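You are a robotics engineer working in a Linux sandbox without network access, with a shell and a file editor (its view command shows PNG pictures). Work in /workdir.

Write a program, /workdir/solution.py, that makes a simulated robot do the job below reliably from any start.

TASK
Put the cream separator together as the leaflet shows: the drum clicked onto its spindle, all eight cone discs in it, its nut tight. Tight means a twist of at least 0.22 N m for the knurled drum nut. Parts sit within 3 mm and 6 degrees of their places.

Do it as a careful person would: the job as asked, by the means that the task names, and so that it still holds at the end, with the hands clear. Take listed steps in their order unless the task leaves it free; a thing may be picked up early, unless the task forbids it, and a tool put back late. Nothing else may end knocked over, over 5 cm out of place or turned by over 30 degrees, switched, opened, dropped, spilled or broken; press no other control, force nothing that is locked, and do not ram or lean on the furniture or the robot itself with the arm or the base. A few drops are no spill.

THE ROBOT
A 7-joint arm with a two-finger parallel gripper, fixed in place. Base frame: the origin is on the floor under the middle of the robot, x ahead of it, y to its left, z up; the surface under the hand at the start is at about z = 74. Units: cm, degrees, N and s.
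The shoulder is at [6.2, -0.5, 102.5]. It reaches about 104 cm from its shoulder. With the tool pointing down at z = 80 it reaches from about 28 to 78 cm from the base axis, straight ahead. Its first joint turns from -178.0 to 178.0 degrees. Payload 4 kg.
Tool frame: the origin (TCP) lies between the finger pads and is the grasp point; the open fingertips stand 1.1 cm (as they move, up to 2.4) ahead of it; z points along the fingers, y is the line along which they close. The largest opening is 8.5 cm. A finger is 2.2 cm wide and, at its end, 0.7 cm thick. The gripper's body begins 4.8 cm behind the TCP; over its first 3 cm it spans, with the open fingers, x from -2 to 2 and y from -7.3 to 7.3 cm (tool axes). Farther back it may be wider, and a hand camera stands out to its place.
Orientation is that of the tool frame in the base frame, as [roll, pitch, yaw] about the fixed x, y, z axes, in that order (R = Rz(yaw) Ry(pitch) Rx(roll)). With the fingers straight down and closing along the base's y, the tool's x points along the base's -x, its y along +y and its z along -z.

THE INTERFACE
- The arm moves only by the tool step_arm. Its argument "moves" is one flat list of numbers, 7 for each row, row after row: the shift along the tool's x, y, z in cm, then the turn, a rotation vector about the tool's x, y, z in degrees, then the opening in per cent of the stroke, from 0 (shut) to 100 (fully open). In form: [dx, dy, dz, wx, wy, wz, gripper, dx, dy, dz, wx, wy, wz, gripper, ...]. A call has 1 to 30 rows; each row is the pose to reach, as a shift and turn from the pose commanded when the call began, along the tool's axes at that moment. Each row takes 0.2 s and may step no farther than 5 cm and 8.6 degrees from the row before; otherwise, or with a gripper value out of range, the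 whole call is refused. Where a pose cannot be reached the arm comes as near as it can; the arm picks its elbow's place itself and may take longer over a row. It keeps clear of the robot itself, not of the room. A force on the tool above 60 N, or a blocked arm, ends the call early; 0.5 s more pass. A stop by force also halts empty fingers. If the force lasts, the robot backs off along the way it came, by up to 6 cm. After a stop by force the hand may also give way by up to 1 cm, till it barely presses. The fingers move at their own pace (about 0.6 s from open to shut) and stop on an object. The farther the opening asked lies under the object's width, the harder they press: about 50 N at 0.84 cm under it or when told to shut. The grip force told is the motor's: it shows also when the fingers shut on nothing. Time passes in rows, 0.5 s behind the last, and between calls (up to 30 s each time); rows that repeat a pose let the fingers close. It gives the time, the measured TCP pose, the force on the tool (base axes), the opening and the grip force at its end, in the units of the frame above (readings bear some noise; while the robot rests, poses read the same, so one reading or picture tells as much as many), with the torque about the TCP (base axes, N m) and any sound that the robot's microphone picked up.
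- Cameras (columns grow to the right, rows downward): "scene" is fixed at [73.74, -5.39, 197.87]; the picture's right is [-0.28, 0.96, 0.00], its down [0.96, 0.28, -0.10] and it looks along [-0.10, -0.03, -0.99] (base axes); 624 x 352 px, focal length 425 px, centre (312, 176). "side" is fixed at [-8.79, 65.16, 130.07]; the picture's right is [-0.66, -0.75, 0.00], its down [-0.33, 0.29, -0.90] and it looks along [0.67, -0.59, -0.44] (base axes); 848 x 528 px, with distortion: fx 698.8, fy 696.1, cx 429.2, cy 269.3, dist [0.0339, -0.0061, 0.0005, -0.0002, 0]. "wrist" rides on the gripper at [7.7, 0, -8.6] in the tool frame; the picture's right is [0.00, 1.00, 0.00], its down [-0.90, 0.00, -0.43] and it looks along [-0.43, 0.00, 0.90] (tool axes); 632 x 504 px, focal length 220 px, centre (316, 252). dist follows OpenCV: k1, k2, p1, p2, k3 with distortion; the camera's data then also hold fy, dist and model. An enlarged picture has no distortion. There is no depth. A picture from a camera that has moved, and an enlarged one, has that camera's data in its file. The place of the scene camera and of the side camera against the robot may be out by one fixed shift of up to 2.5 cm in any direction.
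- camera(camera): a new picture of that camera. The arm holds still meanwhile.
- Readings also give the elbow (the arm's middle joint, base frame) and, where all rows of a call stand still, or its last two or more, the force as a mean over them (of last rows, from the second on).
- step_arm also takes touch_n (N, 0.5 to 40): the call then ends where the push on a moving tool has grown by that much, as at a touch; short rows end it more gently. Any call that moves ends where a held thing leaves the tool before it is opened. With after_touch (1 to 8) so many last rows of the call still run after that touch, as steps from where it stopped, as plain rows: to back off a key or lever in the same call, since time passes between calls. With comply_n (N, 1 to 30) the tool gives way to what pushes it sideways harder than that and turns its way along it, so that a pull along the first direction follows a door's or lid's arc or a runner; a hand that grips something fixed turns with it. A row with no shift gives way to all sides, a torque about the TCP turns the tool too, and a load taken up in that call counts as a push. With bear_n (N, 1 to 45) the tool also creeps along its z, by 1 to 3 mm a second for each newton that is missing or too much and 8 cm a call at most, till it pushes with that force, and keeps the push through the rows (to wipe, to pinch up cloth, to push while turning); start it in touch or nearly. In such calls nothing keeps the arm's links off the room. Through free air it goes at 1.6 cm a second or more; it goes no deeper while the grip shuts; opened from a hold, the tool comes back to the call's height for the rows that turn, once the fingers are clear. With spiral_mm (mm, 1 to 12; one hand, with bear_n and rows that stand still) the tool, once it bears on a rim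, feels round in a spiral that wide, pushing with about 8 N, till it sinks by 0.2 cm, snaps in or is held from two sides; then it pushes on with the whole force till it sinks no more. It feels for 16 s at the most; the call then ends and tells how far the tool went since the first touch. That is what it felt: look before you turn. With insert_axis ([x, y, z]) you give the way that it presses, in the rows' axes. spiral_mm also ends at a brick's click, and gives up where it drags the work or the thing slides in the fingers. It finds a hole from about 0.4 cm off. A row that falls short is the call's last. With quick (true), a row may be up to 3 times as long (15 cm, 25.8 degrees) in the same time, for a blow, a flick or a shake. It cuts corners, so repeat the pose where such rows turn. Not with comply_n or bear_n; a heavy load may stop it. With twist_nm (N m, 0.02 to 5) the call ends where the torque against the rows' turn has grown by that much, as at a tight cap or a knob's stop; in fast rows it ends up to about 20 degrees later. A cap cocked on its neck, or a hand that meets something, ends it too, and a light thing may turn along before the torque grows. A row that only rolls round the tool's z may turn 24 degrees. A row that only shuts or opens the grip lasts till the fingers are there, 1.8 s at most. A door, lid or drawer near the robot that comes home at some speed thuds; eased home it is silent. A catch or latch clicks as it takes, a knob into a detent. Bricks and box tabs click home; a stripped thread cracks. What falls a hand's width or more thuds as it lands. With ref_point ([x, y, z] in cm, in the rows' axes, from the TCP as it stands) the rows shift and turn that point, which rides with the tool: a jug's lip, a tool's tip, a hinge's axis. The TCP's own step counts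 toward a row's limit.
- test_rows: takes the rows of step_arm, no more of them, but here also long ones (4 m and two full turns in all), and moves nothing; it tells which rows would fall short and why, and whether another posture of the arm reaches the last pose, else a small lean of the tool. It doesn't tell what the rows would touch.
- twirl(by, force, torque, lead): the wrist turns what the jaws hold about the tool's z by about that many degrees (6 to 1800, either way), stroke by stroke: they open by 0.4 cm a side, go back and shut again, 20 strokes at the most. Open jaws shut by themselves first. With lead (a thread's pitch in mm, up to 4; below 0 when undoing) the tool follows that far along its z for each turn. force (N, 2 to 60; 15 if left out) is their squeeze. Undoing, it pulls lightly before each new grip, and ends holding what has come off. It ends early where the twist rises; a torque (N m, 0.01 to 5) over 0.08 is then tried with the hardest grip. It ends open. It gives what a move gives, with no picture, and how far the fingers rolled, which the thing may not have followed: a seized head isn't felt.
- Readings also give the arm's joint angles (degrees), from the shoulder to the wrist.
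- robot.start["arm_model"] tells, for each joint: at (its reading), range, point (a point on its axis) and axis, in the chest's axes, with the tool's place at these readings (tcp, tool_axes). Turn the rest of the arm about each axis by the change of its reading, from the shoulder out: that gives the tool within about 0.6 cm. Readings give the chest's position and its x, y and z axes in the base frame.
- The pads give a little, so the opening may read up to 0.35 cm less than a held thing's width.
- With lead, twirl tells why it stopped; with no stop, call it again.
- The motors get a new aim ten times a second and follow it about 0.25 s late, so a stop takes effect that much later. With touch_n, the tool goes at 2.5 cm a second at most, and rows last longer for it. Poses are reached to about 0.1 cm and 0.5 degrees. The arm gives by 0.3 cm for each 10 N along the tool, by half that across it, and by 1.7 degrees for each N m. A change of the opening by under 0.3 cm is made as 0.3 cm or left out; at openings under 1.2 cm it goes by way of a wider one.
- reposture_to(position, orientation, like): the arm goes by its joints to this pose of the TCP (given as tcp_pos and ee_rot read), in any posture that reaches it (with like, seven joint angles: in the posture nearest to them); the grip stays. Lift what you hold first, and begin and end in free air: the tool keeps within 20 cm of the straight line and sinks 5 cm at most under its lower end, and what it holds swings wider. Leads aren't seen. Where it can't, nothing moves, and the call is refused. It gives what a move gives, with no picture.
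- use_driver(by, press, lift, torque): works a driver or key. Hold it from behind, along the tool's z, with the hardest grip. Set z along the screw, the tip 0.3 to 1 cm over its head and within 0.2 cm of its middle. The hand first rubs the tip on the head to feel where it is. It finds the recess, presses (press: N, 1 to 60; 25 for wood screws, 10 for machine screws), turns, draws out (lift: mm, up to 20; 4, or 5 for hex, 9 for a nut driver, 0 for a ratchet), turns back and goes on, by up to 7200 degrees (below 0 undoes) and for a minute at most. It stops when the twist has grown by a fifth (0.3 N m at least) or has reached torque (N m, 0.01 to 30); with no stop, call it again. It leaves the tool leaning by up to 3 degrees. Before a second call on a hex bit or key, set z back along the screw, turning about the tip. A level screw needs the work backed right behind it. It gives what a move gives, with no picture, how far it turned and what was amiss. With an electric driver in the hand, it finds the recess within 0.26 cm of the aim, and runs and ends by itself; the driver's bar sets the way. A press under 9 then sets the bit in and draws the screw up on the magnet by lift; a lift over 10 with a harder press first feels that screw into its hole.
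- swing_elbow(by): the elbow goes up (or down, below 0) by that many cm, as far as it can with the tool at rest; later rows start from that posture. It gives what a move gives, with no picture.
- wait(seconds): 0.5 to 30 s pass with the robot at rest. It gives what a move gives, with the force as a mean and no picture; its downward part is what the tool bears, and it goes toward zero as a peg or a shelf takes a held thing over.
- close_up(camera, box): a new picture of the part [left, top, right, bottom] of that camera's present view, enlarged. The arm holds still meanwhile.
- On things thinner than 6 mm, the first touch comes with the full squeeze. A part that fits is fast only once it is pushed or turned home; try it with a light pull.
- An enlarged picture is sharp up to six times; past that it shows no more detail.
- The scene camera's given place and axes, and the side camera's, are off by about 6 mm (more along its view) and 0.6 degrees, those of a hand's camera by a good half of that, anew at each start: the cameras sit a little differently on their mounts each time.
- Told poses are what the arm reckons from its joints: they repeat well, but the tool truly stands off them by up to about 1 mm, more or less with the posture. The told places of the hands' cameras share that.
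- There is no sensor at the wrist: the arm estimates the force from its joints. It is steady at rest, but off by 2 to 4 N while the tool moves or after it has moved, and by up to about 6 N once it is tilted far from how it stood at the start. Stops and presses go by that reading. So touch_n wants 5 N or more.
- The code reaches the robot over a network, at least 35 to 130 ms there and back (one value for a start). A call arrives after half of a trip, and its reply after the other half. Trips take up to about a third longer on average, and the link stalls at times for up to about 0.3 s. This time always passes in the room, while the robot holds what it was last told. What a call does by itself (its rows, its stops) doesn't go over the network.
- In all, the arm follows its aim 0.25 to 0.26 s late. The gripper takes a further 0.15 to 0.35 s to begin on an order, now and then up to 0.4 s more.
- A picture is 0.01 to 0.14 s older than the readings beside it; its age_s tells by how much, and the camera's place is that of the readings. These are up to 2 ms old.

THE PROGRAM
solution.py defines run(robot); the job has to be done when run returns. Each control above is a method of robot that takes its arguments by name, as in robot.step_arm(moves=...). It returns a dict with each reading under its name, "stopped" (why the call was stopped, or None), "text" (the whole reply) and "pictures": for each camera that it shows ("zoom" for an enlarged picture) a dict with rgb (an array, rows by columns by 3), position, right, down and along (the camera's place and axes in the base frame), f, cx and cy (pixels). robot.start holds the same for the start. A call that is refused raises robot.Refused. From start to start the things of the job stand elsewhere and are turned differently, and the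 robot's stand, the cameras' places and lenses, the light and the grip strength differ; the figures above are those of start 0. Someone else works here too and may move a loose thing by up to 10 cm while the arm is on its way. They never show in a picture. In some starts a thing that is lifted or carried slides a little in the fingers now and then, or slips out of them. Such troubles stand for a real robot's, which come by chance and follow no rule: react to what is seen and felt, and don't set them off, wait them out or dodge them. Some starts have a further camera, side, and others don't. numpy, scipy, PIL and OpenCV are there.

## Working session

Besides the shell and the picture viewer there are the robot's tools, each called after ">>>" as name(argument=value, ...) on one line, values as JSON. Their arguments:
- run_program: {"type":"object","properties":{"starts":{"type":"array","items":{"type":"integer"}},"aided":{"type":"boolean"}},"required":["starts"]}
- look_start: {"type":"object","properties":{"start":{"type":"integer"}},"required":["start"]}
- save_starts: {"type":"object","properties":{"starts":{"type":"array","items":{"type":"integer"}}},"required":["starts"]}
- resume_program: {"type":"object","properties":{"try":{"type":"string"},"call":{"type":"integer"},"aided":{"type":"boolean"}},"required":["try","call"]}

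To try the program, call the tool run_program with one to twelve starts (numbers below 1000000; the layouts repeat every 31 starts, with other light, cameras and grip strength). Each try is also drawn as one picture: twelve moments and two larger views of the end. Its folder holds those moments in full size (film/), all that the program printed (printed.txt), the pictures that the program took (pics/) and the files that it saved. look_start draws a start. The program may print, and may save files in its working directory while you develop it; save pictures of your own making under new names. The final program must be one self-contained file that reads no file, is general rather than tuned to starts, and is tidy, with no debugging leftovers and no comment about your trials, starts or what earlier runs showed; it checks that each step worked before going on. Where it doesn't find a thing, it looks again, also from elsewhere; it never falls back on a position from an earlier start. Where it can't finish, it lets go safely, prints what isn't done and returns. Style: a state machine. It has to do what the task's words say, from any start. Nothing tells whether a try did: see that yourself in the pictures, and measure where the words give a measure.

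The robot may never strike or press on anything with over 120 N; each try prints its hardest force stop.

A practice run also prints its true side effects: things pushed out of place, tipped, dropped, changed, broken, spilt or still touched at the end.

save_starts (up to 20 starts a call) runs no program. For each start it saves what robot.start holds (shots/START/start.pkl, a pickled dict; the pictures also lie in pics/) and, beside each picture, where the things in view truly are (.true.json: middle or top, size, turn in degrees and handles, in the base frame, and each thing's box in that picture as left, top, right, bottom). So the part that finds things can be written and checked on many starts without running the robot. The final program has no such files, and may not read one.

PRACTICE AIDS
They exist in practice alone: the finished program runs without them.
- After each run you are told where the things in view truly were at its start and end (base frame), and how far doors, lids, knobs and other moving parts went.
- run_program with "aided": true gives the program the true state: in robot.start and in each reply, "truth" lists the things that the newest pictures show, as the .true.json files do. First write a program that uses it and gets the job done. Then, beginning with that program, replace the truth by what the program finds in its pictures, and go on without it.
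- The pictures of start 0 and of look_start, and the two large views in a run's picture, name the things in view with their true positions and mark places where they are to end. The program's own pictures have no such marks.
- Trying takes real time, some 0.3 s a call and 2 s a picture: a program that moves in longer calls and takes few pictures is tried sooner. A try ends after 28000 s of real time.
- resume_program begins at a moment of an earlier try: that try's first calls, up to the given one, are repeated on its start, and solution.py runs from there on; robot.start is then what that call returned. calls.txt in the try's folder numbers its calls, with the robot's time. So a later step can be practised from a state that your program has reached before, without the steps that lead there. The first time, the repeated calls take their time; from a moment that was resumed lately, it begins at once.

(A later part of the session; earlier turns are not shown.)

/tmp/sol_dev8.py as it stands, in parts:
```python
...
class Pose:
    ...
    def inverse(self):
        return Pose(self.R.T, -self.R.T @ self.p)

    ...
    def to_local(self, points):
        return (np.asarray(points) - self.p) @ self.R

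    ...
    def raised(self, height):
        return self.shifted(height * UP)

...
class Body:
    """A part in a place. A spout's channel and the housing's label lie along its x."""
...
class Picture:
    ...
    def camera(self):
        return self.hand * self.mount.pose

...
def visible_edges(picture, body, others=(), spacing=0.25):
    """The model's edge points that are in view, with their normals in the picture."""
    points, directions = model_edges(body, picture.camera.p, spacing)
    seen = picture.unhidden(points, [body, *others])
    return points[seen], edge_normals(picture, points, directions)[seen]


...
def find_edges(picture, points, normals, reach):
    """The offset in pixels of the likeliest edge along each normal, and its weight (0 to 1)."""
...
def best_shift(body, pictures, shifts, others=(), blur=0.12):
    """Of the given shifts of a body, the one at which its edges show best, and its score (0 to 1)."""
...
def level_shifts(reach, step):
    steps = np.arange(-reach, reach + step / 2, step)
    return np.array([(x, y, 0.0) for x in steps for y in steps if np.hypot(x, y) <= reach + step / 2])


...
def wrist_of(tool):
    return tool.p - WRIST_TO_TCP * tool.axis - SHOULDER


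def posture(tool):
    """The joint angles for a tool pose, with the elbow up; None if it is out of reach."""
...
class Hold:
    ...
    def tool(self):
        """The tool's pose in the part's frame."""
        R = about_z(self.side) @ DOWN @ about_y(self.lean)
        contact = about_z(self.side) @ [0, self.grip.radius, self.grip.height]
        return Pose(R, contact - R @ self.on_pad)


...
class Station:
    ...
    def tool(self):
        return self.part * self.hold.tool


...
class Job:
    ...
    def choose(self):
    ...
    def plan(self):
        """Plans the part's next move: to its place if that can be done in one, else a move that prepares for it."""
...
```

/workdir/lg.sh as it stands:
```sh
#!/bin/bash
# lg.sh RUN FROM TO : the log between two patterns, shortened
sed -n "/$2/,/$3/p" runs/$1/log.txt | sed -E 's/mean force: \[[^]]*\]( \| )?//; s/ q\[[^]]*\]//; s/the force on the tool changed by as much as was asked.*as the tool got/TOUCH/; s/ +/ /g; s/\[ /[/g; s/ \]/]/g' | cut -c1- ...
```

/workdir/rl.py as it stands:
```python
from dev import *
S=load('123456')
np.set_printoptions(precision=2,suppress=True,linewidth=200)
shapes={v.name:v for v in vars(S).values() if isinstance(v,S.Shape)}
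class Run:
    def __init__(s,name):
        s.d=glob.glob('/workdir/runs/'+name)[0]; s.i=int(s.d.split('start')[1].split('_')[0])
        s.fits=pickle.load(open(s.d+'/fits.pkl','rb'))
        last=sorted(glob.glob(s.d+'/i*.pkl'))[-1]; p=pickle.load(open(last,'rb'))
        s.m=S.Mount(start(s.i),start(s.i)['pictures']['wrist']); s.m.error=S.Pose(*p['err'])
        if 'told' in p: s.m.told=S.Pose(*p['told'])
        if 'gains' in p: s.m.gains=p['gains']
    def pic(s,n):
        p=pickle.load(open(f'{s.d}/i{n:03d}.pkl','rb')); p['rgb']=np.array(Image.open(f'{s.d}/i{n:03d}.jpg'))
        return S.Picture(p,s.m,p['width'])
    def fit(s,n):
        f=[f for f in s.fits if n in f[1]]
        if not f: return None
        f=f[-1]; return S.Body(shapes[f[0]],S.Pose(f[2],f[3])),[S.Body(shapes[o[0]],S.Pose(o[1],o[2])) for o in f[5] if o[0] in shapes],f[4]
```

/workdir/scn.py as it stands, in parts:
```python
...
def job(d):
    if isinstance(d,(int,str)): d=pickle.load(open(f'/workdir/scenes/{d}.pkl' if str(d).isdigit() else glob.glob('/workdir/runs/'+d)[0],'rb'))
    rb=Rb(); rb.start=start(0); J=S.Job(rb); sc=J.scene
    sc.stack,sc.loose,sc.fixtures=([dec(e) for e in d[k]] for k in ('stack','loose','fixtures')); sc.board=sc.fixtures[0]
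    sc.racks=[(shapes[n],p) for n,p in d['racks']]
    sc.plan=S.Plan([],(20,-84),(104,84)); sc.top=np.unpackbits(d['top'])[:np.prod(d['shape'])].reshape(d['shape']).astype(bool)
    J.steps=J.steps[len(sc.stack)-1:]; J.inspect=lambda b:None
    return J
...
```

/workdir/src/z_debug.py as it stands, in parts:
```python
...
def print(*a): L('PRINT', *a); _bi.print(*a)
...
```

```bash
cd /workdir && awk '/^SET cone/{n++} n==8' runs/019_start25/log.txt | head -60 | cut -c1-150 | grep -v "step_1 " | head -48; grep -B3 "^SET cone" runs/019_start25/log.txt | grep -c held; grep "plan final" runs/019_start25/log.txt | head -12 | cut -c1-120
```

```text
SET cone disc (c263)
  fit cone disc i[76] sup 0.88 n111 p[63.28 -2.85 20.55] rel[-0.06  0.04 20.47] moved[-0.11 -0.06 -0.02] tilt 0.3
  c268 t506 step_27 {'touch_n': 6.5} p[63.51 -2.75 17.62] e[0.06 0.06 2.37] 0.4 F[-1  2  1] w5.28/42 q[-7 42 -8 69  5 69 -1] stopped in row 20: the fo
  c269 t507 step_3  p[63.48 -2.74 18.8 ] e[-0.03  0.01 -0.02] 0.0 F[0 2 0] w5.28/43 q[-7 42 -8 68  5 70  0] 
  fit cone disc i[77] sup 0.95 n111 p[63.31 -2.82 17.07] rel[-0.03  0.07 16.99] moved[-0.07  0.   -0.04] tilt 0.1
  c274 t513 step_21 {'touch_n': 6.5} p[63.39 -2.77 17.57] e[-0.01  0.04  2.28] 0.3 F[-2  2  0] w5.28/42 q[-7 42 -8 69  5 68  0] stopped in row 15: the
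  c275 t515 step_3  p[63.42 -2.81 18.84] e[ 0.03 -0.04  0.07] 0.1 F[ 0  1 -2] w5.28/42 q[-7 41 -8 68  5 70  0] 
  fit cone disc i[78] sup 0.88 n112 p[63.21 -2.88 17.06] rel[-0.14  0.   16.98] moved[-0.03 -0.   -0.02] tilt 0.2
  c280 t521 step_20 {'touch_n': 6.5} p[63.59 -2.78 17.62] e[-0.06  0.03  2.26] 0.4 F[0 2 2] w5.28/42 q[-7 42 -8 70  5 68  0] stopped in row 14: the fo
  c281 t522 step_3  p[63.61 -2.81 18.87] e[ 0.02 -0.03  0.05] 0.7 F[ 0  0 -1] w5.28/42 q[-7 42 -7 68  5 71  0] 
  fit cone disc i[79] sup 0.89 n112 p[63.42 -2.93 17.11] rel[ 0.07 -0.04 17.02] moved[-0.01 -0.04  0.  ] tilt 0.9
  c285 t528 step_21 {'touch_n': 6.5} p[63.59 -2.8  17.63] e[ 0.05 -0.01  2.32] 0.5 F[-2  2  0] w5.28/43 q[-8 42 -8 69  4 68  0] stopped in row 14: the
  c286 t529 step_3  p[63.59 -2.83 18.77] e[ 0.   -0.03 -0.06] 0.0 F[ 1  1 -1] w5.28/42 q[-8 41 -8 68  4 70  0] 
  fit cone disc i[80] sup 0.88 n112 p[63.38 -2.89 17.04] rel[ 0.04  0.   16.95] moved[-0.01  0.03  0.01] tilt 0.6
  c290 t535 step_21 {'touch_n': 6.5} p[63.49 -2.76 17.63] e[ 0.01 -0.05  2.32] 0.2 F[0 2 0] w5.28/42 q[-8 42 -8 70  4 67  0] stopped in row 15: the fo
  c291 t536 step_3  p[63.47 -2.72 18.85] e[-0.02  0.04  0.02] 0.1 F[ 1  2 -1] w5.28/42 q[-8 41 -8 69  4 69  0] 
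  fit cone disc i[81] sup 0.89 n112 p[63.27 -2.84 17.07] rel[-0.07  0.05 16.99] moved[-0.   -0.03 -0.01] tilt 0.2
  c295 t542 step_21 {'touch_n': 6.5} p[63.48 -2.85 17.64] e[0.   0.04 2.32] 0.3 F[-1  1  0] w5.28/42 q[-8 41 -7 71  4 67  0] stopped in row 15: the fo
  c296 t543 step_3  p[63.42 -2.86 18.8 ] e[-0.06 -0.01 -0.04] 0.0 F[ 1  1 -1] w5.28/42 q[-8 41 -8 70  4 69  0] 
  fit cone disc i[82] sup 0.88 n112 p[63.24 -2.96 17.12] rel[-0.1  -0.07 17.03] moved[ 0.01  0.   -0.01] tilt 0.3
  c301 t549 step_21 {'touch_n': 6.5} p[63.61 -2.73 17.62] e[ 0.02 -0.04  2.3 ] 0.4 F[0 2 1] w5.28/42 q[-7 42 -8 70  4 67  0] stopped in row 14: the fo
  c302 t550 step_3  p[63.57 -2.71 18.85] e[-0.04  0.02  0.03] 0.1 F[1 2 0] w5.28/43 q[-7 41 -8 69  4 69  0] 
  fit cone disc i[83] sup 0.91 n112 p[63.38 -2.82 17.06] rel[ 0.04  0.07 16.98] moved[-0.03  0.   -0.01] tilt 0.4
  c306 t556 step_21 {'touch_n': 6.5} p[63.58 -2.93 17.63] e[-0.03 -0.03  2.3 ] 0.5 F[0 1 0] w5.28/42 q[-8 41 -8 71  4 66  1] stopped in row 15: the fo
  c307 t557 step_3  p[63.66 -2.91 18.83] e[0.08 0.02 0.  ] 0.0 F[ 0  1 -1] w5.28/42 q[-8 41 -8 70  4 68  1] 
PRINT set: the cone disc catches on its way down
RECOVER cone disc (c307)
  c308 t562 step_18  p[ 50.24 -11.99   5.75] e[ 0.03 -0.08 -0.01] 0.5 F[0 3 0] w5.28/43 q[-20  38  -6 104   3  36  13] 
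  c309 t566 step_23 {'touch_n': 6.5} p[ 50.28 -12.02   2.13] e[ 0.07 -0.11  0.92] 0.5 F[0 3 0] w5.28/42 q[-20  42  -5 105   4  31  13] stopped in row 
  c310 t568 step_2  p[ 50.28 -12.01   2.12] e[ 0.    0.01 -0.01] 0.5 F[ 0  1 -2] w6.68/0 q[-21  43  -6 105   4  31  13] mean force: [0.05, 1.71, -1.49
  c311 t580 step_19 {'touch_n': 15} p[ 50.17 -12.05  30.  ] e[-0.11 -0.04  0.  ] 0.2 F[ 1  2 -1] w6.68/0 q[-22  20  -7  83   0  76  15] 
SURVEY cone disc (c311)
  c312 t582 repos  p[ 47.98 -42.04  40.97] F[ 1  2 -2] w6.68/0 q[-50  36   0  39 -10  97  48] 
  c315 t586 step_5  p[ 47.98 -21.02  40.98] e[-0.02 -0.02 -0.02] 0.2 F[ 0  0 -1] w0.00/36 q[-34  13  -3  74  -6  82  31] 
  c317 t588 step_5  p[47.98  0.05 40.86] e[-0.02  0.05 -0.14] 0.2 F[ 1  0 -1] w0.00/35 q[-12   5 -14  84   2  78  -2] 
  c319 t590 step_5  p[48.07 21.02 40.91] e[ 0.07  0.02 -0.09] 0.2 F[ 1  0 -1] w0.00/36 q[ 14  15 -24  73  14  83 -37] 
  c321 t591 step_5  p[47.88 41.92 40.93] e[-0.12 -0.08 -0.07] 0.3 F[ 1  2 -1] w0.00/36 q[ 42  37 -24  39  26  99 -55] 
  fit milk tank i[84, 85, 86, 87, 88] sup 0.91 n597 p[ 64.62 -56.46   0.06] rel[  1.28 -53.57  -0.03] moved[ 0.02 -0.06  0.06] tilt 0.0
  fit milk spout i[84, 85, 86, 87, 88] sup 0.92 n938 p[81.41 -6.07  0.13] rel[18.07 -3.18  0.04] moved[ 0.01 -0.07  0.13] tilt 0.4
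  headed milk spout -46.5 score 0.01
  fit cream spout i[84, 85, 86, 87, 88] sup 0.93 n589 p[ 84.59 -33.82   0.14] rel[ 21.25 -30.94   0.05] moved[-0.01 -0.02  0.14] tilt 0.1
  headed cream spout -45.0 score 0.00
  fit float chamber i[84, 85, 86, 87, 88] sup 0.77 n933 p[ 55.17 -37.39   0.14] rel[ -8.17 -34.5    0.05] moved[-0.03  0.01  0.14] tilt 0.2
  fit necked disc i[84, 85, 86, 87, 88] sup 0.84 n486 p[68.35 38.33  2.05] rel[ 5.   41.22  1.97] moved[-0.05 -0.07  0.05] tilt 0.1
  fit float i[84, 85, 86, 87, 88] sup 0.80 n640 p[76.49  9.69  0.26] rel[13.14 12.58  0.17] moved[-0.11 -0.11  0.26] tilt 0.2
  fit plug i[84, 85, 86, 87, 88] sup 0.75 n409 p[68.63 12.91  1.01] rel[ 5.29 15.8   0.92] moved[-0.17  0.11  0.21] tilt 0.2
  fit drum hood i[84, 85, 86, 87, 88] sup 0.90 n990 p[ 58.48 -21.8    0.17] rel[ -4.86 -18.91   0.09] moved[-0.12 -0.    0.17] tilt 0.2
8
  plan final=False side 180 lean 58 r0 | [ 50. -12.  74.] side 270 drop 0.0 rise 4.0 cost 4.6 6.6 cpu 0.9
  plan final=True side 165 lean 0 r0 | [63.34 -2.89 80.39] side 180 drop 0.0 rise 5.5 cost 0.3 0.3 cpu 0.1
  plan final=True side 270 lean 40 r3 | [63.34 -2.89 82.64] side 180 drop 1.7500000000000002 rise 11.9 cost 3.8 6.6 cpu 
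  plan final=True side 195 lean 24 r0 | [63.34 -2.89 83.24] side 180 drop 1.0000000000000002 rise 11.3 cost 1.6 2.3 cpu 
  plan final=True side 195 lean 0 r0 | [63.34 -2.89 83.84] side 180 drop 3.400000000000001 rise 10.7 cost 0.5 2.9 cpu 2.
  plan final=True side 195 lean 24 r0 | [63.34 -2.89 84.44] side 180 drop 0.6000000000000001 rise 10.1 cost 1.7 2.1 cpu 
  plan final=True side 210 lean 0 r0 | [63.34 -2.89 85.04] side 180 drop 2.2000000000000006 rise 9.5 cost 0.5 2.3 cpu 1.
  plan final=True side 210 lean 8 r0 | [63.34 -2.89 85.64] side 180 drop 1.4000000000000001 rise 8.9 cost 0.6 2.6 cpu 1.
  plan final=True side 210 lean 0 r0 | [63.34 -2.89 86.24] side 180 drop 1.0000000000000002 rise 8.3 cost 0.5 1.7 cpu 1.
  plan final=True side 210 lean 16 r0 | [63.34 -2.89 86.84] side 180 drop 0.6000000000000001 rise 7.7 cost 1.0 1.3 cpu 0
  plan final=True side 225 lean 0 r0 | [63.34 -2.89 87.44] side 180 drop 0.2 rise 7.1 cost 0.5 0.7 cpu 0.5
```

```bash
cd /workdir && cat show.py | head -30; python show.py 019_start25 72 73 75 76 77 80; awk '/^SET cone/{n++} n>=1&&n<8' runs/019_start25/log.txt | grep -A1 "^SET" | grep fit | cut -c1-130
```

```text
"""show.py RUN n1 n2 a:b ... : the program's pictures with the fits drawn in"""
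from rl import *
import sys
R=Run(sys.argv[1]); ims=[];L=[]
ns=[a for a in sys.argv[2:] if not a.startswith('-')]
for n in [n for a in ns for n in (range(int(a.split(':')[0]),int(a.split(':')[1])+1) if ':' in a else [int(a)])]:
    try: p=R.pic(n)
    except FileNotFoundError: continue
    f=R.fit(n)
    if f and '-raw' not in sys.argv: ims.append(overlay(S,p,[f[0]],f[1])); L.append('%d %s %.2f'%(n,f[0].shape.name,f[2]))
    else: ims.append(p.rgb); L.append(n)
cols=min(len(ims),4 if len(ims)>6 or len(ims)==4 else 3)
mont(ims,'v/a.png',cols,1 if len(ims)<3 else .8 if cols==3 else .65,L)
  fit cone disc i[34] sup 0.98 n111 p[63.39 -2.88 20.49] rel[ 0.05  0.01 20.4 ] moved[0.01 0.01 0.05] tilt 0.6
  fit cone disc i[40] sup 0.99 n111 p[63.31 -2.94 20.5 ] rel[-0.04 -0.05 20.42] moved[ 0.03 -0.01  0.01] tilt 0.3
  fit cone disc i[46] sup 1.00 n109 p[63.37 -2.87 20.57] rel[ 0.03  0.02 20.48] moved[-0.   -0.02 -0.01] tilt 0.7
  fit cone disc i[52] sup 1.00 n114 p[63.45 -2.91 20.48] rel[ 0.11 -0.02 20.39] moved[ 0.07 -0.01  0.02] tilt 0.4
  fit cone disc i[58] sup 1.00 n119 p[63.38 -2.93 20.49] rel[ 0.04 -0.04 20.4 ] moved[ 0.05 -0.04 -0.03] tilt 0.2
  fit cone disc i[64] sup 1.00 n114 p[63.35 -2.88 20.53] rel[ 0.01  0.01 20.44] moved[-0.01 -0.01 -0.  ] tilt 0.2
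  fit cone disc i[70] sup 1.00 n123 p[63.5  -2.81 20.63] rel[ 0.16  0.07 20.54] moved[0.05 0.   0.01] tilt 0.4
```

View /workdir/v/a.png

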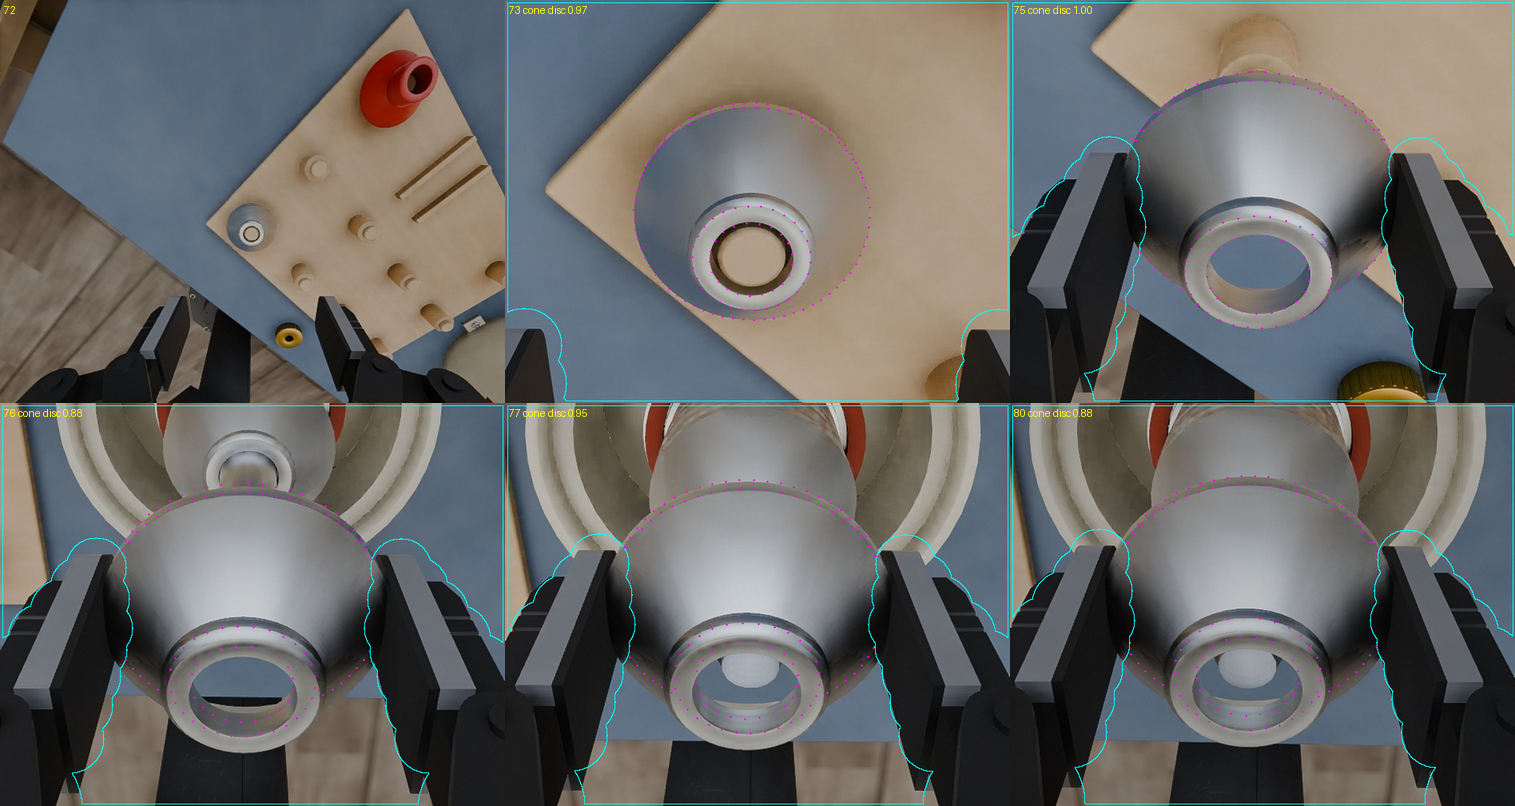

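```bash
cd /workdir && cat > t11.py <<'EOF'
"""t11.py RUN... : in-hand measurements, local fit against wide search"""
from rl import *
import sys
def quality(b,p):
    pts,nr=S.visible_edges(p,b); sc=p.f/p.camera.to_local(b.middle)[2]
    o,w=S.find_edges(p,pts,nr,max(2,.05*sc)); return np.mean(w*np.exp(-(o/max(sc,15)/.05)**2))
for name in sys.argv[1:]:
    R=Run(name); seen={}
    for f in R.fits:
        if len(f[1])==1 and not f[5] and f[0]!='housing': seen[f[1][0]]=f
    ns=sorted(seen); rows=[]
    for a,b in zip(ns,ns[1:]):
        if b!=a+1 or seen[a][0]!=seen[b][0]: continue
        pa,pb=R.pic(a),R.pic(b); sh=shapes[seen[a][0]]; held=pa.hand.inverse()*S.Pose(seen[a][2],seen[a][3]); hand=pb.hand
        body=S.Body(sh,hand*held); t=time.time()
        f0=S.fit(body,[pb],(.3,.3,.3,3,3),reach=.4)
        slides=S.level_shifts(.9,.1)@hand.R.T[[0,2,1]]
        g=S.best_shift(body,[pb],slides,blur=.06)[0]
        f1=S.fit(g,[pb],(.3,.3,.3,3,3),reach=.2)
        d=hand.R.T@(f1.body.middle-f0.body.middle); m=hand.R.T@(f0.body.middle-body.middle); q0,q1=quality(f0.body,pb),quality(f1.body,pb)
        rows.append(q0)
        if np.linalg.norm(d)>.06 or np.linalg.norm(m)>.25: print(name,b,sh.name,'local sup %.2f q %.2f m%s | wide sup %.2f q %.2f d%s'%(f0.support,q0,m,f1.support,q1,d),flush=True)
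    print(name,len(rows),'q',np.percentile(rows,[0,25,50,100]))
EOF
(python t11.py 019_start25 019_start22 019_start23 019_start24 019_start26 > /tmp/a.txt 2>&1 &  python t11.py 018_start16 018_start17 018_start18 018_start19 016_start14 019_start20 > /tmp/b.txt 2>&1; wait); cat /tmp/a.txt /tmp/b.txt
```

```text
019_start25 16 drum base local sup 0.62 q 0.34 m[ 0.02  0.03 -0.03] | wide sup 0.49 q 0.28 d[-0.74  0.02  0.49]
019_start25 76 cone disc local sup 0.79 q 0.39 m[-0.05  0.01 -0.04] | wide sup 1.00 q 0.70 d[ 0.05 -0.   -0.43]
019_start25 77 cone disc local sup 0.95 q 0.44 m[-0.06  0.01  0.05] | wide sup 1.00 q 0.70 d[ 0.25  0.   -0.55]
019_start25 78 cone disc local sup 0.89 q 0.44 m[-0.02  0.01  0.02] | wide sup 0.99 q 0.67 d[ 0.26 -0.01 -0.55]
019_start25 79 cone disc local sup 0.91 q 0.45 m[-0.01 -0.01  0.01] | wide sup 0.98 q 0.69 d[ 0.28  0.02 -0.58]
019_start25 80 cone disc local sup 0.87 q 0.44 m[ 0.   -0.01 -0.01] | wide sup 0.99 q 0.68 d[ 0.28 -0.01 -0.57]
019_start25 81 cone disc local sup 0.89 q 0.45 m[ 0.01  0.   -0.01] | wide sup 0.98 q 0.67 d[ 0.27 -0.01 -0.54]
019_start25 82 cone disc local sup 0.89 q 0.45 m[-0.01  0.01  0.02] | wide sup 0.99 q 0.67 d[ 0.27 -0.01 -0.55]
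019_start25 83 cone disc local sup 0.90 q 0.45 m[ 0.   -0.01 -0.  ] | wide sup 0.98 q 0.67 d[ 0.29 -0.01 -0.57]
019_start25 18 q [0.34 0.44 0.54 0.73]
019_start22 23 q [0.54 0.64 0.65 0.76]
019_start23 46 cone disc local sup 0.99 q 0.64 m[ 0.01 -0.   -0.01] | wide sup 0.86 q 0.49 d[ 0.19  0.   -0.16]
019_start23 153 plug local sup 0.70 q 0.48 m[ 0.01  0.   -0.02] | wide sup 0.92 q 0.62 d[ 0.52 -0.05 -0.53]
019_start23 22 q [0.46 0.63 0.66 0.76]
019_start24 16 drum base local sup 0.82 q 0.54 m[ 0.04  0.   -0.06] | wide sup 0.96 q 0.60 d[ 0.23  0.   -0.15]
019_start24 157 plug local sup 0.94 q 0.60 m[-0.01 -0.   -0.01] | wide sup 0.93 q 0.60 d[-0.05 -0.    0.07]
019_start24 22 q [0.53 0.66 0.69 0.78]
019_start26 16 drum base local sup 0.76 q 0.45 m[-0.03  0.14 -0.04] | wide sup 0.74 q 0.45 d[-0.02 -0.16  0.06]
019_start26 48 cone disc local sup 0.88 q 0.46 m[-0.14 -0.    0.01] | wide sup 0.99 q 0.67 d[ 0.09  0.   -0.47]
019_start26 104 drum nut local sup 0.99 q 0.74 m[ 0.01  0.   -0.01] | wide sup 0.99 q 0.73 d[-0.04  0.    0.05]
019_start26 21 q [0.45 0.62 0.66 0.78]
018_start16 24 drum base local sup 0.75 q 0.42 m[ 0.01 -0.   -0.03] | wide sup 0.77 q 0.44 d[-0.11 -0.01  0.05]
018_start16 30 q [0.29 0.63 0.67 0.75]
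018_start17 33 cone disc local sup 1.00 q 0.70 m[ 0.05  0.   -0.07] | wide sup 1.00 q 0.66 d[ 0.06  0.   -0.05]
018_start17 46 cone disc local sup 1.00 q 0.67 m[ 0.05  0.   -0.08] | wide sup 0.99 q 0.63 d[ 0.1  -0.   -0.09]
018_start17 143 plug local sup 0.95 q 0.58 m[-0.04  0.01  0.03] | wide sup 0.95 q 0.55 d[ 0.06 -0.   -0.06]
018_start17 22 q [0.58 0.64 0.67 0.78]
018_start18 21 q [0.53 0.57 0.6  0.72]
018_start19 23 drum base local sup 0.99 q 0.72 m[ 0.   -0.    0.04] | wide sup 0.68 q 0.48 d[-0.33 -0.    0.38]
018_start19 102 drum nut local sup 1.00 q 0.79 m[0.03 0.   0.16] | wide sup 1.00 q 0.78 d[-0.06 -0.    0.09]
018_start19 180 plug local sup 0.93 q 0.64 m[ 0.   -0.    0.01] | wide sup 0.93 q 0.63 d[-0.07  0.    0.06]
018_start19 22 q [0.61 0.68 0.71 0.79]
016_start14 26 cone disc local sup 0.78 q 0.38 m[-0.09  0.01 -0.07] | wide sup 0.99 q 0.68 d[ 0.04 -0.02 -0.36]
016_start14 32 cone disc local sup 0.85 q 0.42 m[-0.06 -0.    0.03] | wide sup 1.00 q 0.73 d[ 0.12  0.01 -0.6 ]
016_start14 38 cone disc local sup 0.97 q 0.66 m[ 0.05 -0.   -0.07] | wide sup 0.90 q 0.56 d[ 0.2   0.02 -0.19]
016_start14 44 cone disc local sup 0.71 q 0.39 m[-0.04 -0.01  0.  ] | wide sup 1.00 q 0.75 d[ 0.07  0.02 -0.48]
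016_start14 45 cone disc local sup 0.85 q 0.42 m[-0.1  -0.03  0.01] | wide sup 0.90 q 0.53 d[ 0.15  0.02 -0.4 ]
016_start14 46 cone disc local sup 0.79 q 0.41 m[ 0.05 -0.02 -0.13] | wide sup 1.00 q 0.72 d[ 0.19  0.04 -0.34]
016_start14 95 drum nut local sup 1.00 q 0.72 m[ 0.01 -0.   -0.01] | wide sup 1.00 q 0.71 d[-0.04 -0.    0.05]
016_start14 157 milk tank local sup 0.75 q 0.46 m[ 0.19 -0.05 -0.12] | wide sup 0.68 q 0.40 d[ 0.05 -0.01  0.06]
016_start14 181 plug local sup 0.72 q 0.46 m[ 0.01  0.   -0.04] | wide sup 0.88 q 0.56 d[ 0.24  0.03 -0.19]
016_start14 183 plug local sup 0.79 q 0.48 m[-0.04 -0.   -0.01] | wide sup 0.88 q 0.58 d[ 0.38  0.06 -0.31]
016_start14 198 plug local sup 0.92 q 0.63 m[ 0.   -0.01 -0.01] | wide sup 0.92 q 0.62 d[-0.05 -0.    0.06]
016_start14 208 plug local sup 0.90 q 0.60 m[-0.02 -0.03 -0.03] | wide sup 0.92 q 0.54 d[-0.13 -0.01  0.14]
016_start14 209 plug local sup 0.83 q 0.61 m[0.   0.01 0.01] | wide sup 0.87 q 0.61 d[-0.06 -0.    0.06]
016_start14 210 plug local sup 0.70 q 0.47 m[-0.01  0.   -0.  ] | wide sup 0.76 q 0.46 d[ 0.06  0.   -0.08]
016_start14 211 plug local sup 0.83 q 0.55 m[ 0.01  0.01 -0.01] | wide sup 0.82 q 0.53 d[-0.04 -0.    0.06]
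016_start14 212 plug local sup 0.88 q 0.61 m[-0.  0.  0.] | wide sup 0.92 q 0.61 d[-0.05 -0.    0.06]
016_start14 223 plug local sup 0.86 q 0.59 m[-0.02 -0.01 -0.01] | wide sup 0.85 q 0.58 d[-0.05 -0.01  0.06]
016_start14 224 plug local sup 0.83 q 0.60 m[-0.01  0.    0.01] | wide sup 0.85 q 0.58 d[ 0.07  0.01 -0.06]
016_start14 225 plug local sup 0.70 q 0.44 m[ 0.07  0.01 -0.05] | wide sup 0.70 q 0.47 d[ 0.11  0.01 -0.15]
016_start14 57 q [0.38 0.59 0.63 0.77]
019_start20 11 q [0.43 0.62 0.67 0.69]
```

```bash
cd /workdir && W=170 ./lg.sh 019_start24 "^PLAN" "^SURVEY drum base .c5" | grep -v "step_1 " | tail -32; echo; W=170 ./lg.sh 019_start20 "^PLAN" "^RECOVER drum base .c7" | grep -v "step_1 " | tail -28; grep -B4 "^PRINT carry" runs/019_start23/log.txt | cut -c1-170; grep "plan final" runs/019_start23/log.txt | sed -n '14,17p' | cut -c1-130; python show.py 019_start24 14:19 25 26
```

```text
 plan final=True side 195 lean 8 r0 | [53.29 12.23 97.26] side 180 drop 0.0 rise 9.7 cost 0.4 0.4 cpu 0.2
APPROACH plug (c535)
 c536 t1134 step_22 p[70.32 27.83 17.95] e[-0.02 0.01 -0.05] 0.2 F[0 0 1] w3.39/0 
 near plug i153 0.71
 fit plug i[154] sup 0.96 n85 p[70.45 27.78 0.78] rel[17.16 15.55 0.73] moved[0.04 -0.01 -0.02] tilt 0.2
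 c540 t1137 step_2 {'touch_n': 12} p[70.24 27.65 12.64] e[-0.01 -0.04 -0.05] 0.2 F[0 0 1] w3.39/0 
 fit plug i[154, 155] sup 0.93 n176 p[70.44 27.77 0.84] rel[17.15 15.55 0.78] moved[-0.01 -0.01 0.06] tilt 0.1
GRASP plug (c541)
 c543 t1140 step_6 {'touch_n': 9} p[70.26 27.71 10.26] e[0.01 0.02 0.01] 0.2 F[1 0 2] w3.39/0 
 c545 t1142 step_2 p[70.26 27.7 10.26] e[0.01 0. 0.01] 0.6 F[0 0 1] w2.16/34 
 c546 t1144 step_5 p[70.24 27.65 16.26] e[-0.01 -0.04 0.01] 0.2 F[1 -1 1] w2.16/34 
 fit plug i[156] sup 0.85 n54 p[70.3 27.9 6.81] rel[17.01 15.67 6.75] moved[-0.06 0.1 -0.03] tilt 1.2
 held [-0.05 -0.19 0.03] 1.0
CARRY plug (c548)
 c549 t1151 step_23 p[53.11 12.22 42.39] e[-0.04 0.04 -0.02] 0.2 F[-1 -1 2] w2.16/34 
SET plug (c549)
 fit plug i[157] sup 0.85 n54 p[53.23 12.3 32.94] rel[-0.06 0.07 32.88] moved[-0.04 0.02 0.] tilt 0.3
 c553 t1159 step_30 {'touch_n': 6.5} p[53.14 12.21 33.58] e[-0.02 0.04 0.29] 0.4 F[0 0 7] w2.16/34 
 c554 t1160 step_4 {'touch_n': 6.5} p[53.19 12.24 32.8] e[0.03 0.07 0.11] 0.4 F[0 0 7] w2.16/34 
 held [-0.08 -0.22 0.03] 1.1
FASTEN plug (c554)
 c555 t1162 step_5 {'bear_n': 25, 'insert_axis': [-0.14238735257915175, -0.018780210311305917, 0.9896328336944785]} p[53.24 12.21 32.65] e[0.07 0.02 -0.07] 0.7 F[-3 1 24]
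 fit plug i[158] sup 0.91 n53 p[53.4 12.25 23.18] rel[0.11 0.02 23.13] moved[-0.07 -0.06 -0.02] tilt 0.3
RELEASE plug (c557)
 c558 t1165 step_2 p[53.31 12.2 32.65] e[0.12 0. -0.05] 0.5 F[1 0 1] w3.44/0 
 c559 t1167 step_7 p[53.26 12.19 40.79] e[0.03 -0.01 -1.58] 0.7 F[1 1 1] w3.44/0 
 c561 t1168 step_2 p[53.17 12.21 42.4] e[-0.06 0.01 0.03] 0.5 F[0 0 0] w3.44/0 
CHECK plug (c561)
 fit plug i[159] sup 0.97 n77 p[53.39 12.16 23.18] rel[0.1 -0.07 23.13] moved[0. -0.07 -0.07] tilt 0.5
CHOOSE (c562)
FINISH (c562)
 c563 t1172 step_5 {'touch_n': 15} p[53.14 12.21 48.42] e[-0.03 0. 0.02] 0.0 F[0 0 0] w3.44/0 

 fit milk tank i[121, 122, 123, 124, 125] sup 0.78 n670 p[61.1 -51.51 0.02] rel[2.63 -53.6 -0.01] moved[-0.1 0.09 0.02] tilt 0.2
 fit milk spout i[121, 122, 123, 124, 125] sup 0.83 n1085 p[65.01 -16.4 -0.04] rel[6.54 -18.49 -0.07] moved[0.01 -0. -0.04] tilt 0.3
 headed milk spout 180.0 score 0.51
 fit cream spout i[121, 122, 123, 124, 125] sup 0.86 n726 p[72.2 -32.51 0.08] rel[13.73 -34.6 0.05] moved[-0. -0.11 0.08] tilt 0.4
 headed cream spout 3.7 score 0.68
 fit float chamber i[121, 122, 123, 124, 125] sup 0.70 n1094 p[47.75 -33.19 0.06] rel[-10.72 -35.29 0.03] moved[-0.05 0.01 0.06] tilt 0.6
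 fit necked disc i[121, 122, 123, 124, 125] sup 0.65 n396 p[63.23 48.91 1.99] rel[4.76 46.82 1.97] moved[0.03 0.11 -0.01] tilt 0.1
 fit float i[121, 122, 123, 124, 125] sup 0.76 n749 p[48.94 9.91 0.15] rel[-9.53 7.82 0.12] moved[0.14 -0.09 0.15] tilt 0.0
 fit plug i[121, 122, 123, 124, 125] sup 0.72 n313 p[69.8 24.2 0.85] rel[11.33 22.11 0.82] moved[0. -0. 0.05] tilt 0.2
 fit drum hood i[121, 122, 123, 124, 125] sup 0.81 n1283 p[42.57 -3.93 0.03] rel[-15.9 -6.02 0.01] moved[-0.03 -0.13 0.03] tilt 0.1
 fit drum nut i[121, 122, 123, 124, 125] sup 0.71 n387 p[71.29 10.97 -0.01] rel[12.82 8.88 -0.04] moved[-0.11 -0.03 -0.01] tilt 0.1
 fit cone disc i[121, 122, 123, 124, 125] sup 0.41 n445 p[65.22 33.9 0.86] rel[6.75 31.8 0.83] moved[0.02 0.1 0.06] tilt 0.0
 fit cone disc i[121, 122, 123, 124, 125] sup 0.40 n447 p[65.59 33.96 0.85] rel[7.12 31.87 0.82] moved[0.2 0.24 0.05] tilt 0.5
 fit cone disc i[121, 122, 123, 124, 125] sup 0.54 n341 p[65.51 34.45 3.12] rel[7.04 32.35 3.09] moved[0.01 0.05 -0.04] tilt 128.1
 fit cone disc i[121, 122, 123, 124, 125] sup 0.80 n326 p[65.59 34.28 3.02] rel[7.12 32.19 2.99] moved[-0.06 0.06 0.02] tilt 178.9
 mount [-0.25 -0.08 0.31] [-0.01 -0.05 -0.18] housing [58.47 2.09 74.03] label 180 [('milk tank', [61.0, -52.0], 0), ('milk spout', [65.0, -16.0], 0), ('cream spout', [72
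CHOOSE cone disc (c401)
 c402 t920 step_18 p[58.69 41.11 15.83] e[-0.01 0.13 0.06] 0.3 F[2 0 1] w0.00/33 
 c404 t924 step_18 p[67.9 25.05 15.78] e[-0.01 0.09 0.01] 0.3 F[2 1 2] w0.00/33 
 fit cone disc i[126, 127] sup 0.88 n210 p[65.53 34.24 3.07] rel[7.06 32.14 3.04] moved[0.04 -0.04 0.05] tilt 179.4
PLAN cone disc (c405)
PRINT plan: no hold was found for the cone disc
RECOVER cone disc (c405)
 c406 t928 step_2 p[67.9 25.04 15.78] e[-0. 0.05 0.01] 0.2 F[2 1 2] w6.68/0 
 c407 t934 step_10 {'touch_n': 15} p[67.9 25.12 30.08] e[0. 0.08 0.08] 0.1 F[2 0 -1] w6.68/0 
FINISH cone disc (c407)
 c408 t937 step_5 {'touch_n': 15} p[67.31 24.96 36.15] e[-0.01 0.04 0.07] 0.1 F[1 0 2] w6.68/0 
PRINT not done: cone disc, necked disc, drum hood, drum nut, milk spout, cream spout, float chamber, float, milk tank, plug
  fit cream spout i[110] sup 0.96 n163 p[ 81.33 -28.78   5.16] rel[ 17.95 -25.96   5.1 ] moved[ 0.04 -0.04  0.08] tilt 7.3
  fit cream spout i[110] sup 0.95 n164 p[ 81.34 -28.79   5.13] rel[ 17.95 -25.97   5.06] moved[-0.02  0.11  0.26] tilt 7.0
  held [-0.19 -0.39  0.73] 7.2
CARRY cream spout (c390)
PRINT carry: a place is out of reach
  plan final=True side 30 lean 0 r0 | [63.38 -2.82 91.97] side 0 drop 0.0 rise 2.5 cost 1.2 0.5 cpu 0.2
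  plan final=True side 45 lean 0 r-6 | [63.38 -2.82 83.57] side 45 drop 0.0 rise 11.2 cost 1.1 0.5 cpu 1.3
  plan final=True side 210 lean 16 r-6 | [63.38 -2.82 91.17] side 210 drop 0.0 rise 3.6 cost 2.0 1.3 cpu 0.8
  plan final=True side 225 lean 0 r6 | [63.38 -2.82 91.17] side 225 drop 0.0 rise 3.6 cost 0.5 0.6 cpu 1.2
```

View /workdir/v/a.png

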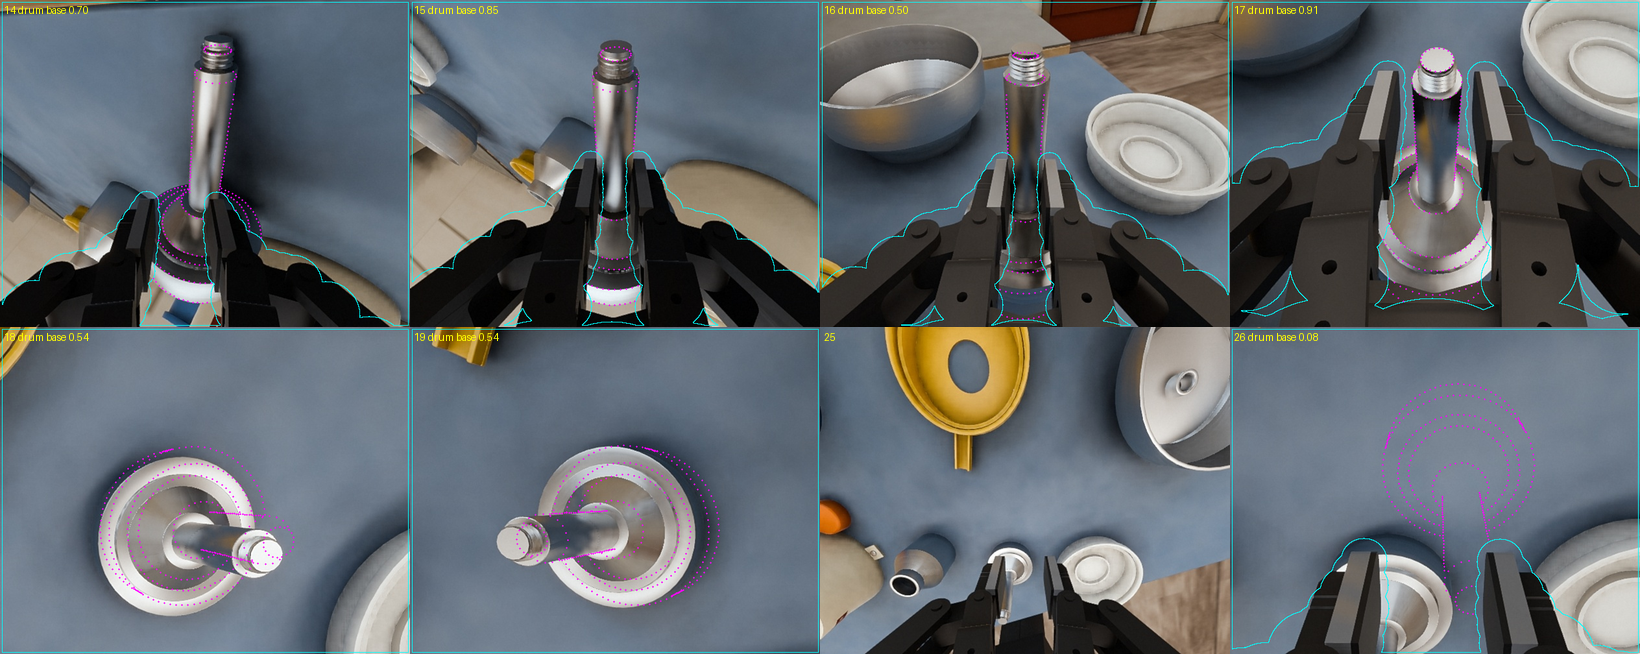

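```bash
cd /workdir && awk '/^PLAN/{n++} n==2' runs/019_start20/log.txt | grep -v "step_1 " | head -22 | cut -c1-175; grep "plan final" runs/019_start20/log.txt | head -3 | cut -c1-130; python show.py 019_start20 19:29; python - <<'EOF'
from scn import *
J=job('019_start23/scene_c37*'); J.choose(); J.plan(); print(S.posture(J.place.tool.raised(J.place.rise)), np.linalg.norm(S.wrist_of(J.place.tool.raised(J.place.rise))))
EOF
```

```text
PLAN drum base (c72)
  plan final=False side 165 lean 74 r0 | [ 46. -18.  74.] side 225 drop 0.0 rise 4.0 cost 4.2 11.0 cpu 0.6
APPROACH drum base (c72)
  c73 t207 step_26  p[ 46.76 -14.62  17.99] e[ 0.    0.01 -0.01] 0.2 F[ 0 -2  0] w2.60/0 q[-10  28 -20 110  54  62  24] mean force: [-0.03, -1.8, -0.42]
  near float chamber i27 0.70
  near drum base i27 0.31
  c75 t211 step_3 {'touch_n': 12} p[ 46.75 -14.6    9.16] e[-0.01  0.03 -0.05] 0.2 F[ 0 -1  0] w2.60/0 q[ -7  39 -17 115  64  54  10] 
  fit drum base i[28] sup 0.66 n304 p[ 43.87 -22.39   4.08] rel[-14.6  -24.48   4.05] moved[ 0.11 -0.04 -0.  ] tilt 106.3
  c77 t213 step_2 {'touch_n': 12} p[ 46.26 -15.12   5.68] e[-0.05 -0.01 -0.05] 0.2 F[1 0 0] w2.60/0 q[ -6  43 -15 116  69  50   3] 
  fit drum base i[28, 29] sup 0.58 n475 p[ 43.91 -22.37   4.08] rel[-14.56 -24.47   4.05] moved[0.04 0.02 0.  ] tilt 106.3
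GRASP drum base (c78)
  c80 t216 step_6 {'touch_n': 9} p[ 46.39 -15.     3.58] e[0.09 0.07 0.34] 0.2 F[ 1 -1  0] w2.60/0 q[ -5  46 -13 116  72  49   0] stopped in row 6: the force on the tool chang
PRINT grasp: the arm was stopped: stopped in row 6: the force on the tool changed by as much as was asked; the commanded pose now lies on the row's line, as far along as the t
RECOVER drum base (c80)
  c81 t217 step_2  p[ 46.31 -15.09   3.6 ] e[-0.08 -0.09  0.02] 0.0 F[ 1 -1 -1] w2.60/0 q[ -5  46 -13 116  72  48   0] mean force: [0.91, -0.95, -0.42]
  c82 t228 step_18 {'touch_n': 15} p[ 46.29 -15.24  30.09] e[-0.02 -0.15  0.09] 0.4 F[ 0 -2  0] w2.60/0 q[-13  17 -22 100  44  74  43] 
SURVEY drum base (c82)
  c83 t232 repos  p[ 42.99 -42.    43.03] F[0 0 1] w2.60/0 q[-55  30   0  44 -11  98  52] 
  c86 t235 step_4  p[ 43.   -25.15  42.95] e[ 0.    0.05 -0.05] 0.3 F[ 2 -2  0] w0.00/37 q[-43  11  -3  73  -8  86  40] 
  c88 t237 step_4  p[43.02 -8.5  42.9 ] e[ 0.02 -0.1  -0.1 ] 0.2 F[ 1 -1  1] w0.00/37 q[-28   0 -12  85  -4  82  16] 
  c90 t238 step_4  p[43.07  8.41 42.97] e[ 0.07  0.01 -0.03] 0.2 F[ 1 -1  1] w0.00/36 q[-12   1 -28  85   4  82 -16] 
  c92 t240 step_4  p[42.96 25.28 42.94] e[-0.04  0.08 -0.06] 0.2 F[0 0 1] w0.00/37 q[ 13  14 -38  72  18  88 -48] 
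  plan final=False side 210 lean 106 r0 | [ 43.76 -21.61  78.08] side 180 drop 0.0 rise 4.0 cost 8.1 1.6 cpu 2.7
  plan final=False side 165 lean 74 r0 | [ 46. -18.  74.] side 225 drop 0.0 rise 4.0 cost 4.2 11.0 cpu 0.6
  plan final=False side 180 lean 74 r0 | [ 46. -18.  74.] side 225 drop 0.0 rise 4.0 cost 2.5 11.0 cpu 0.5
[  5.41  50.4    0.    41.3   15.93  89.86 -95.67] 68.9280570434752
```

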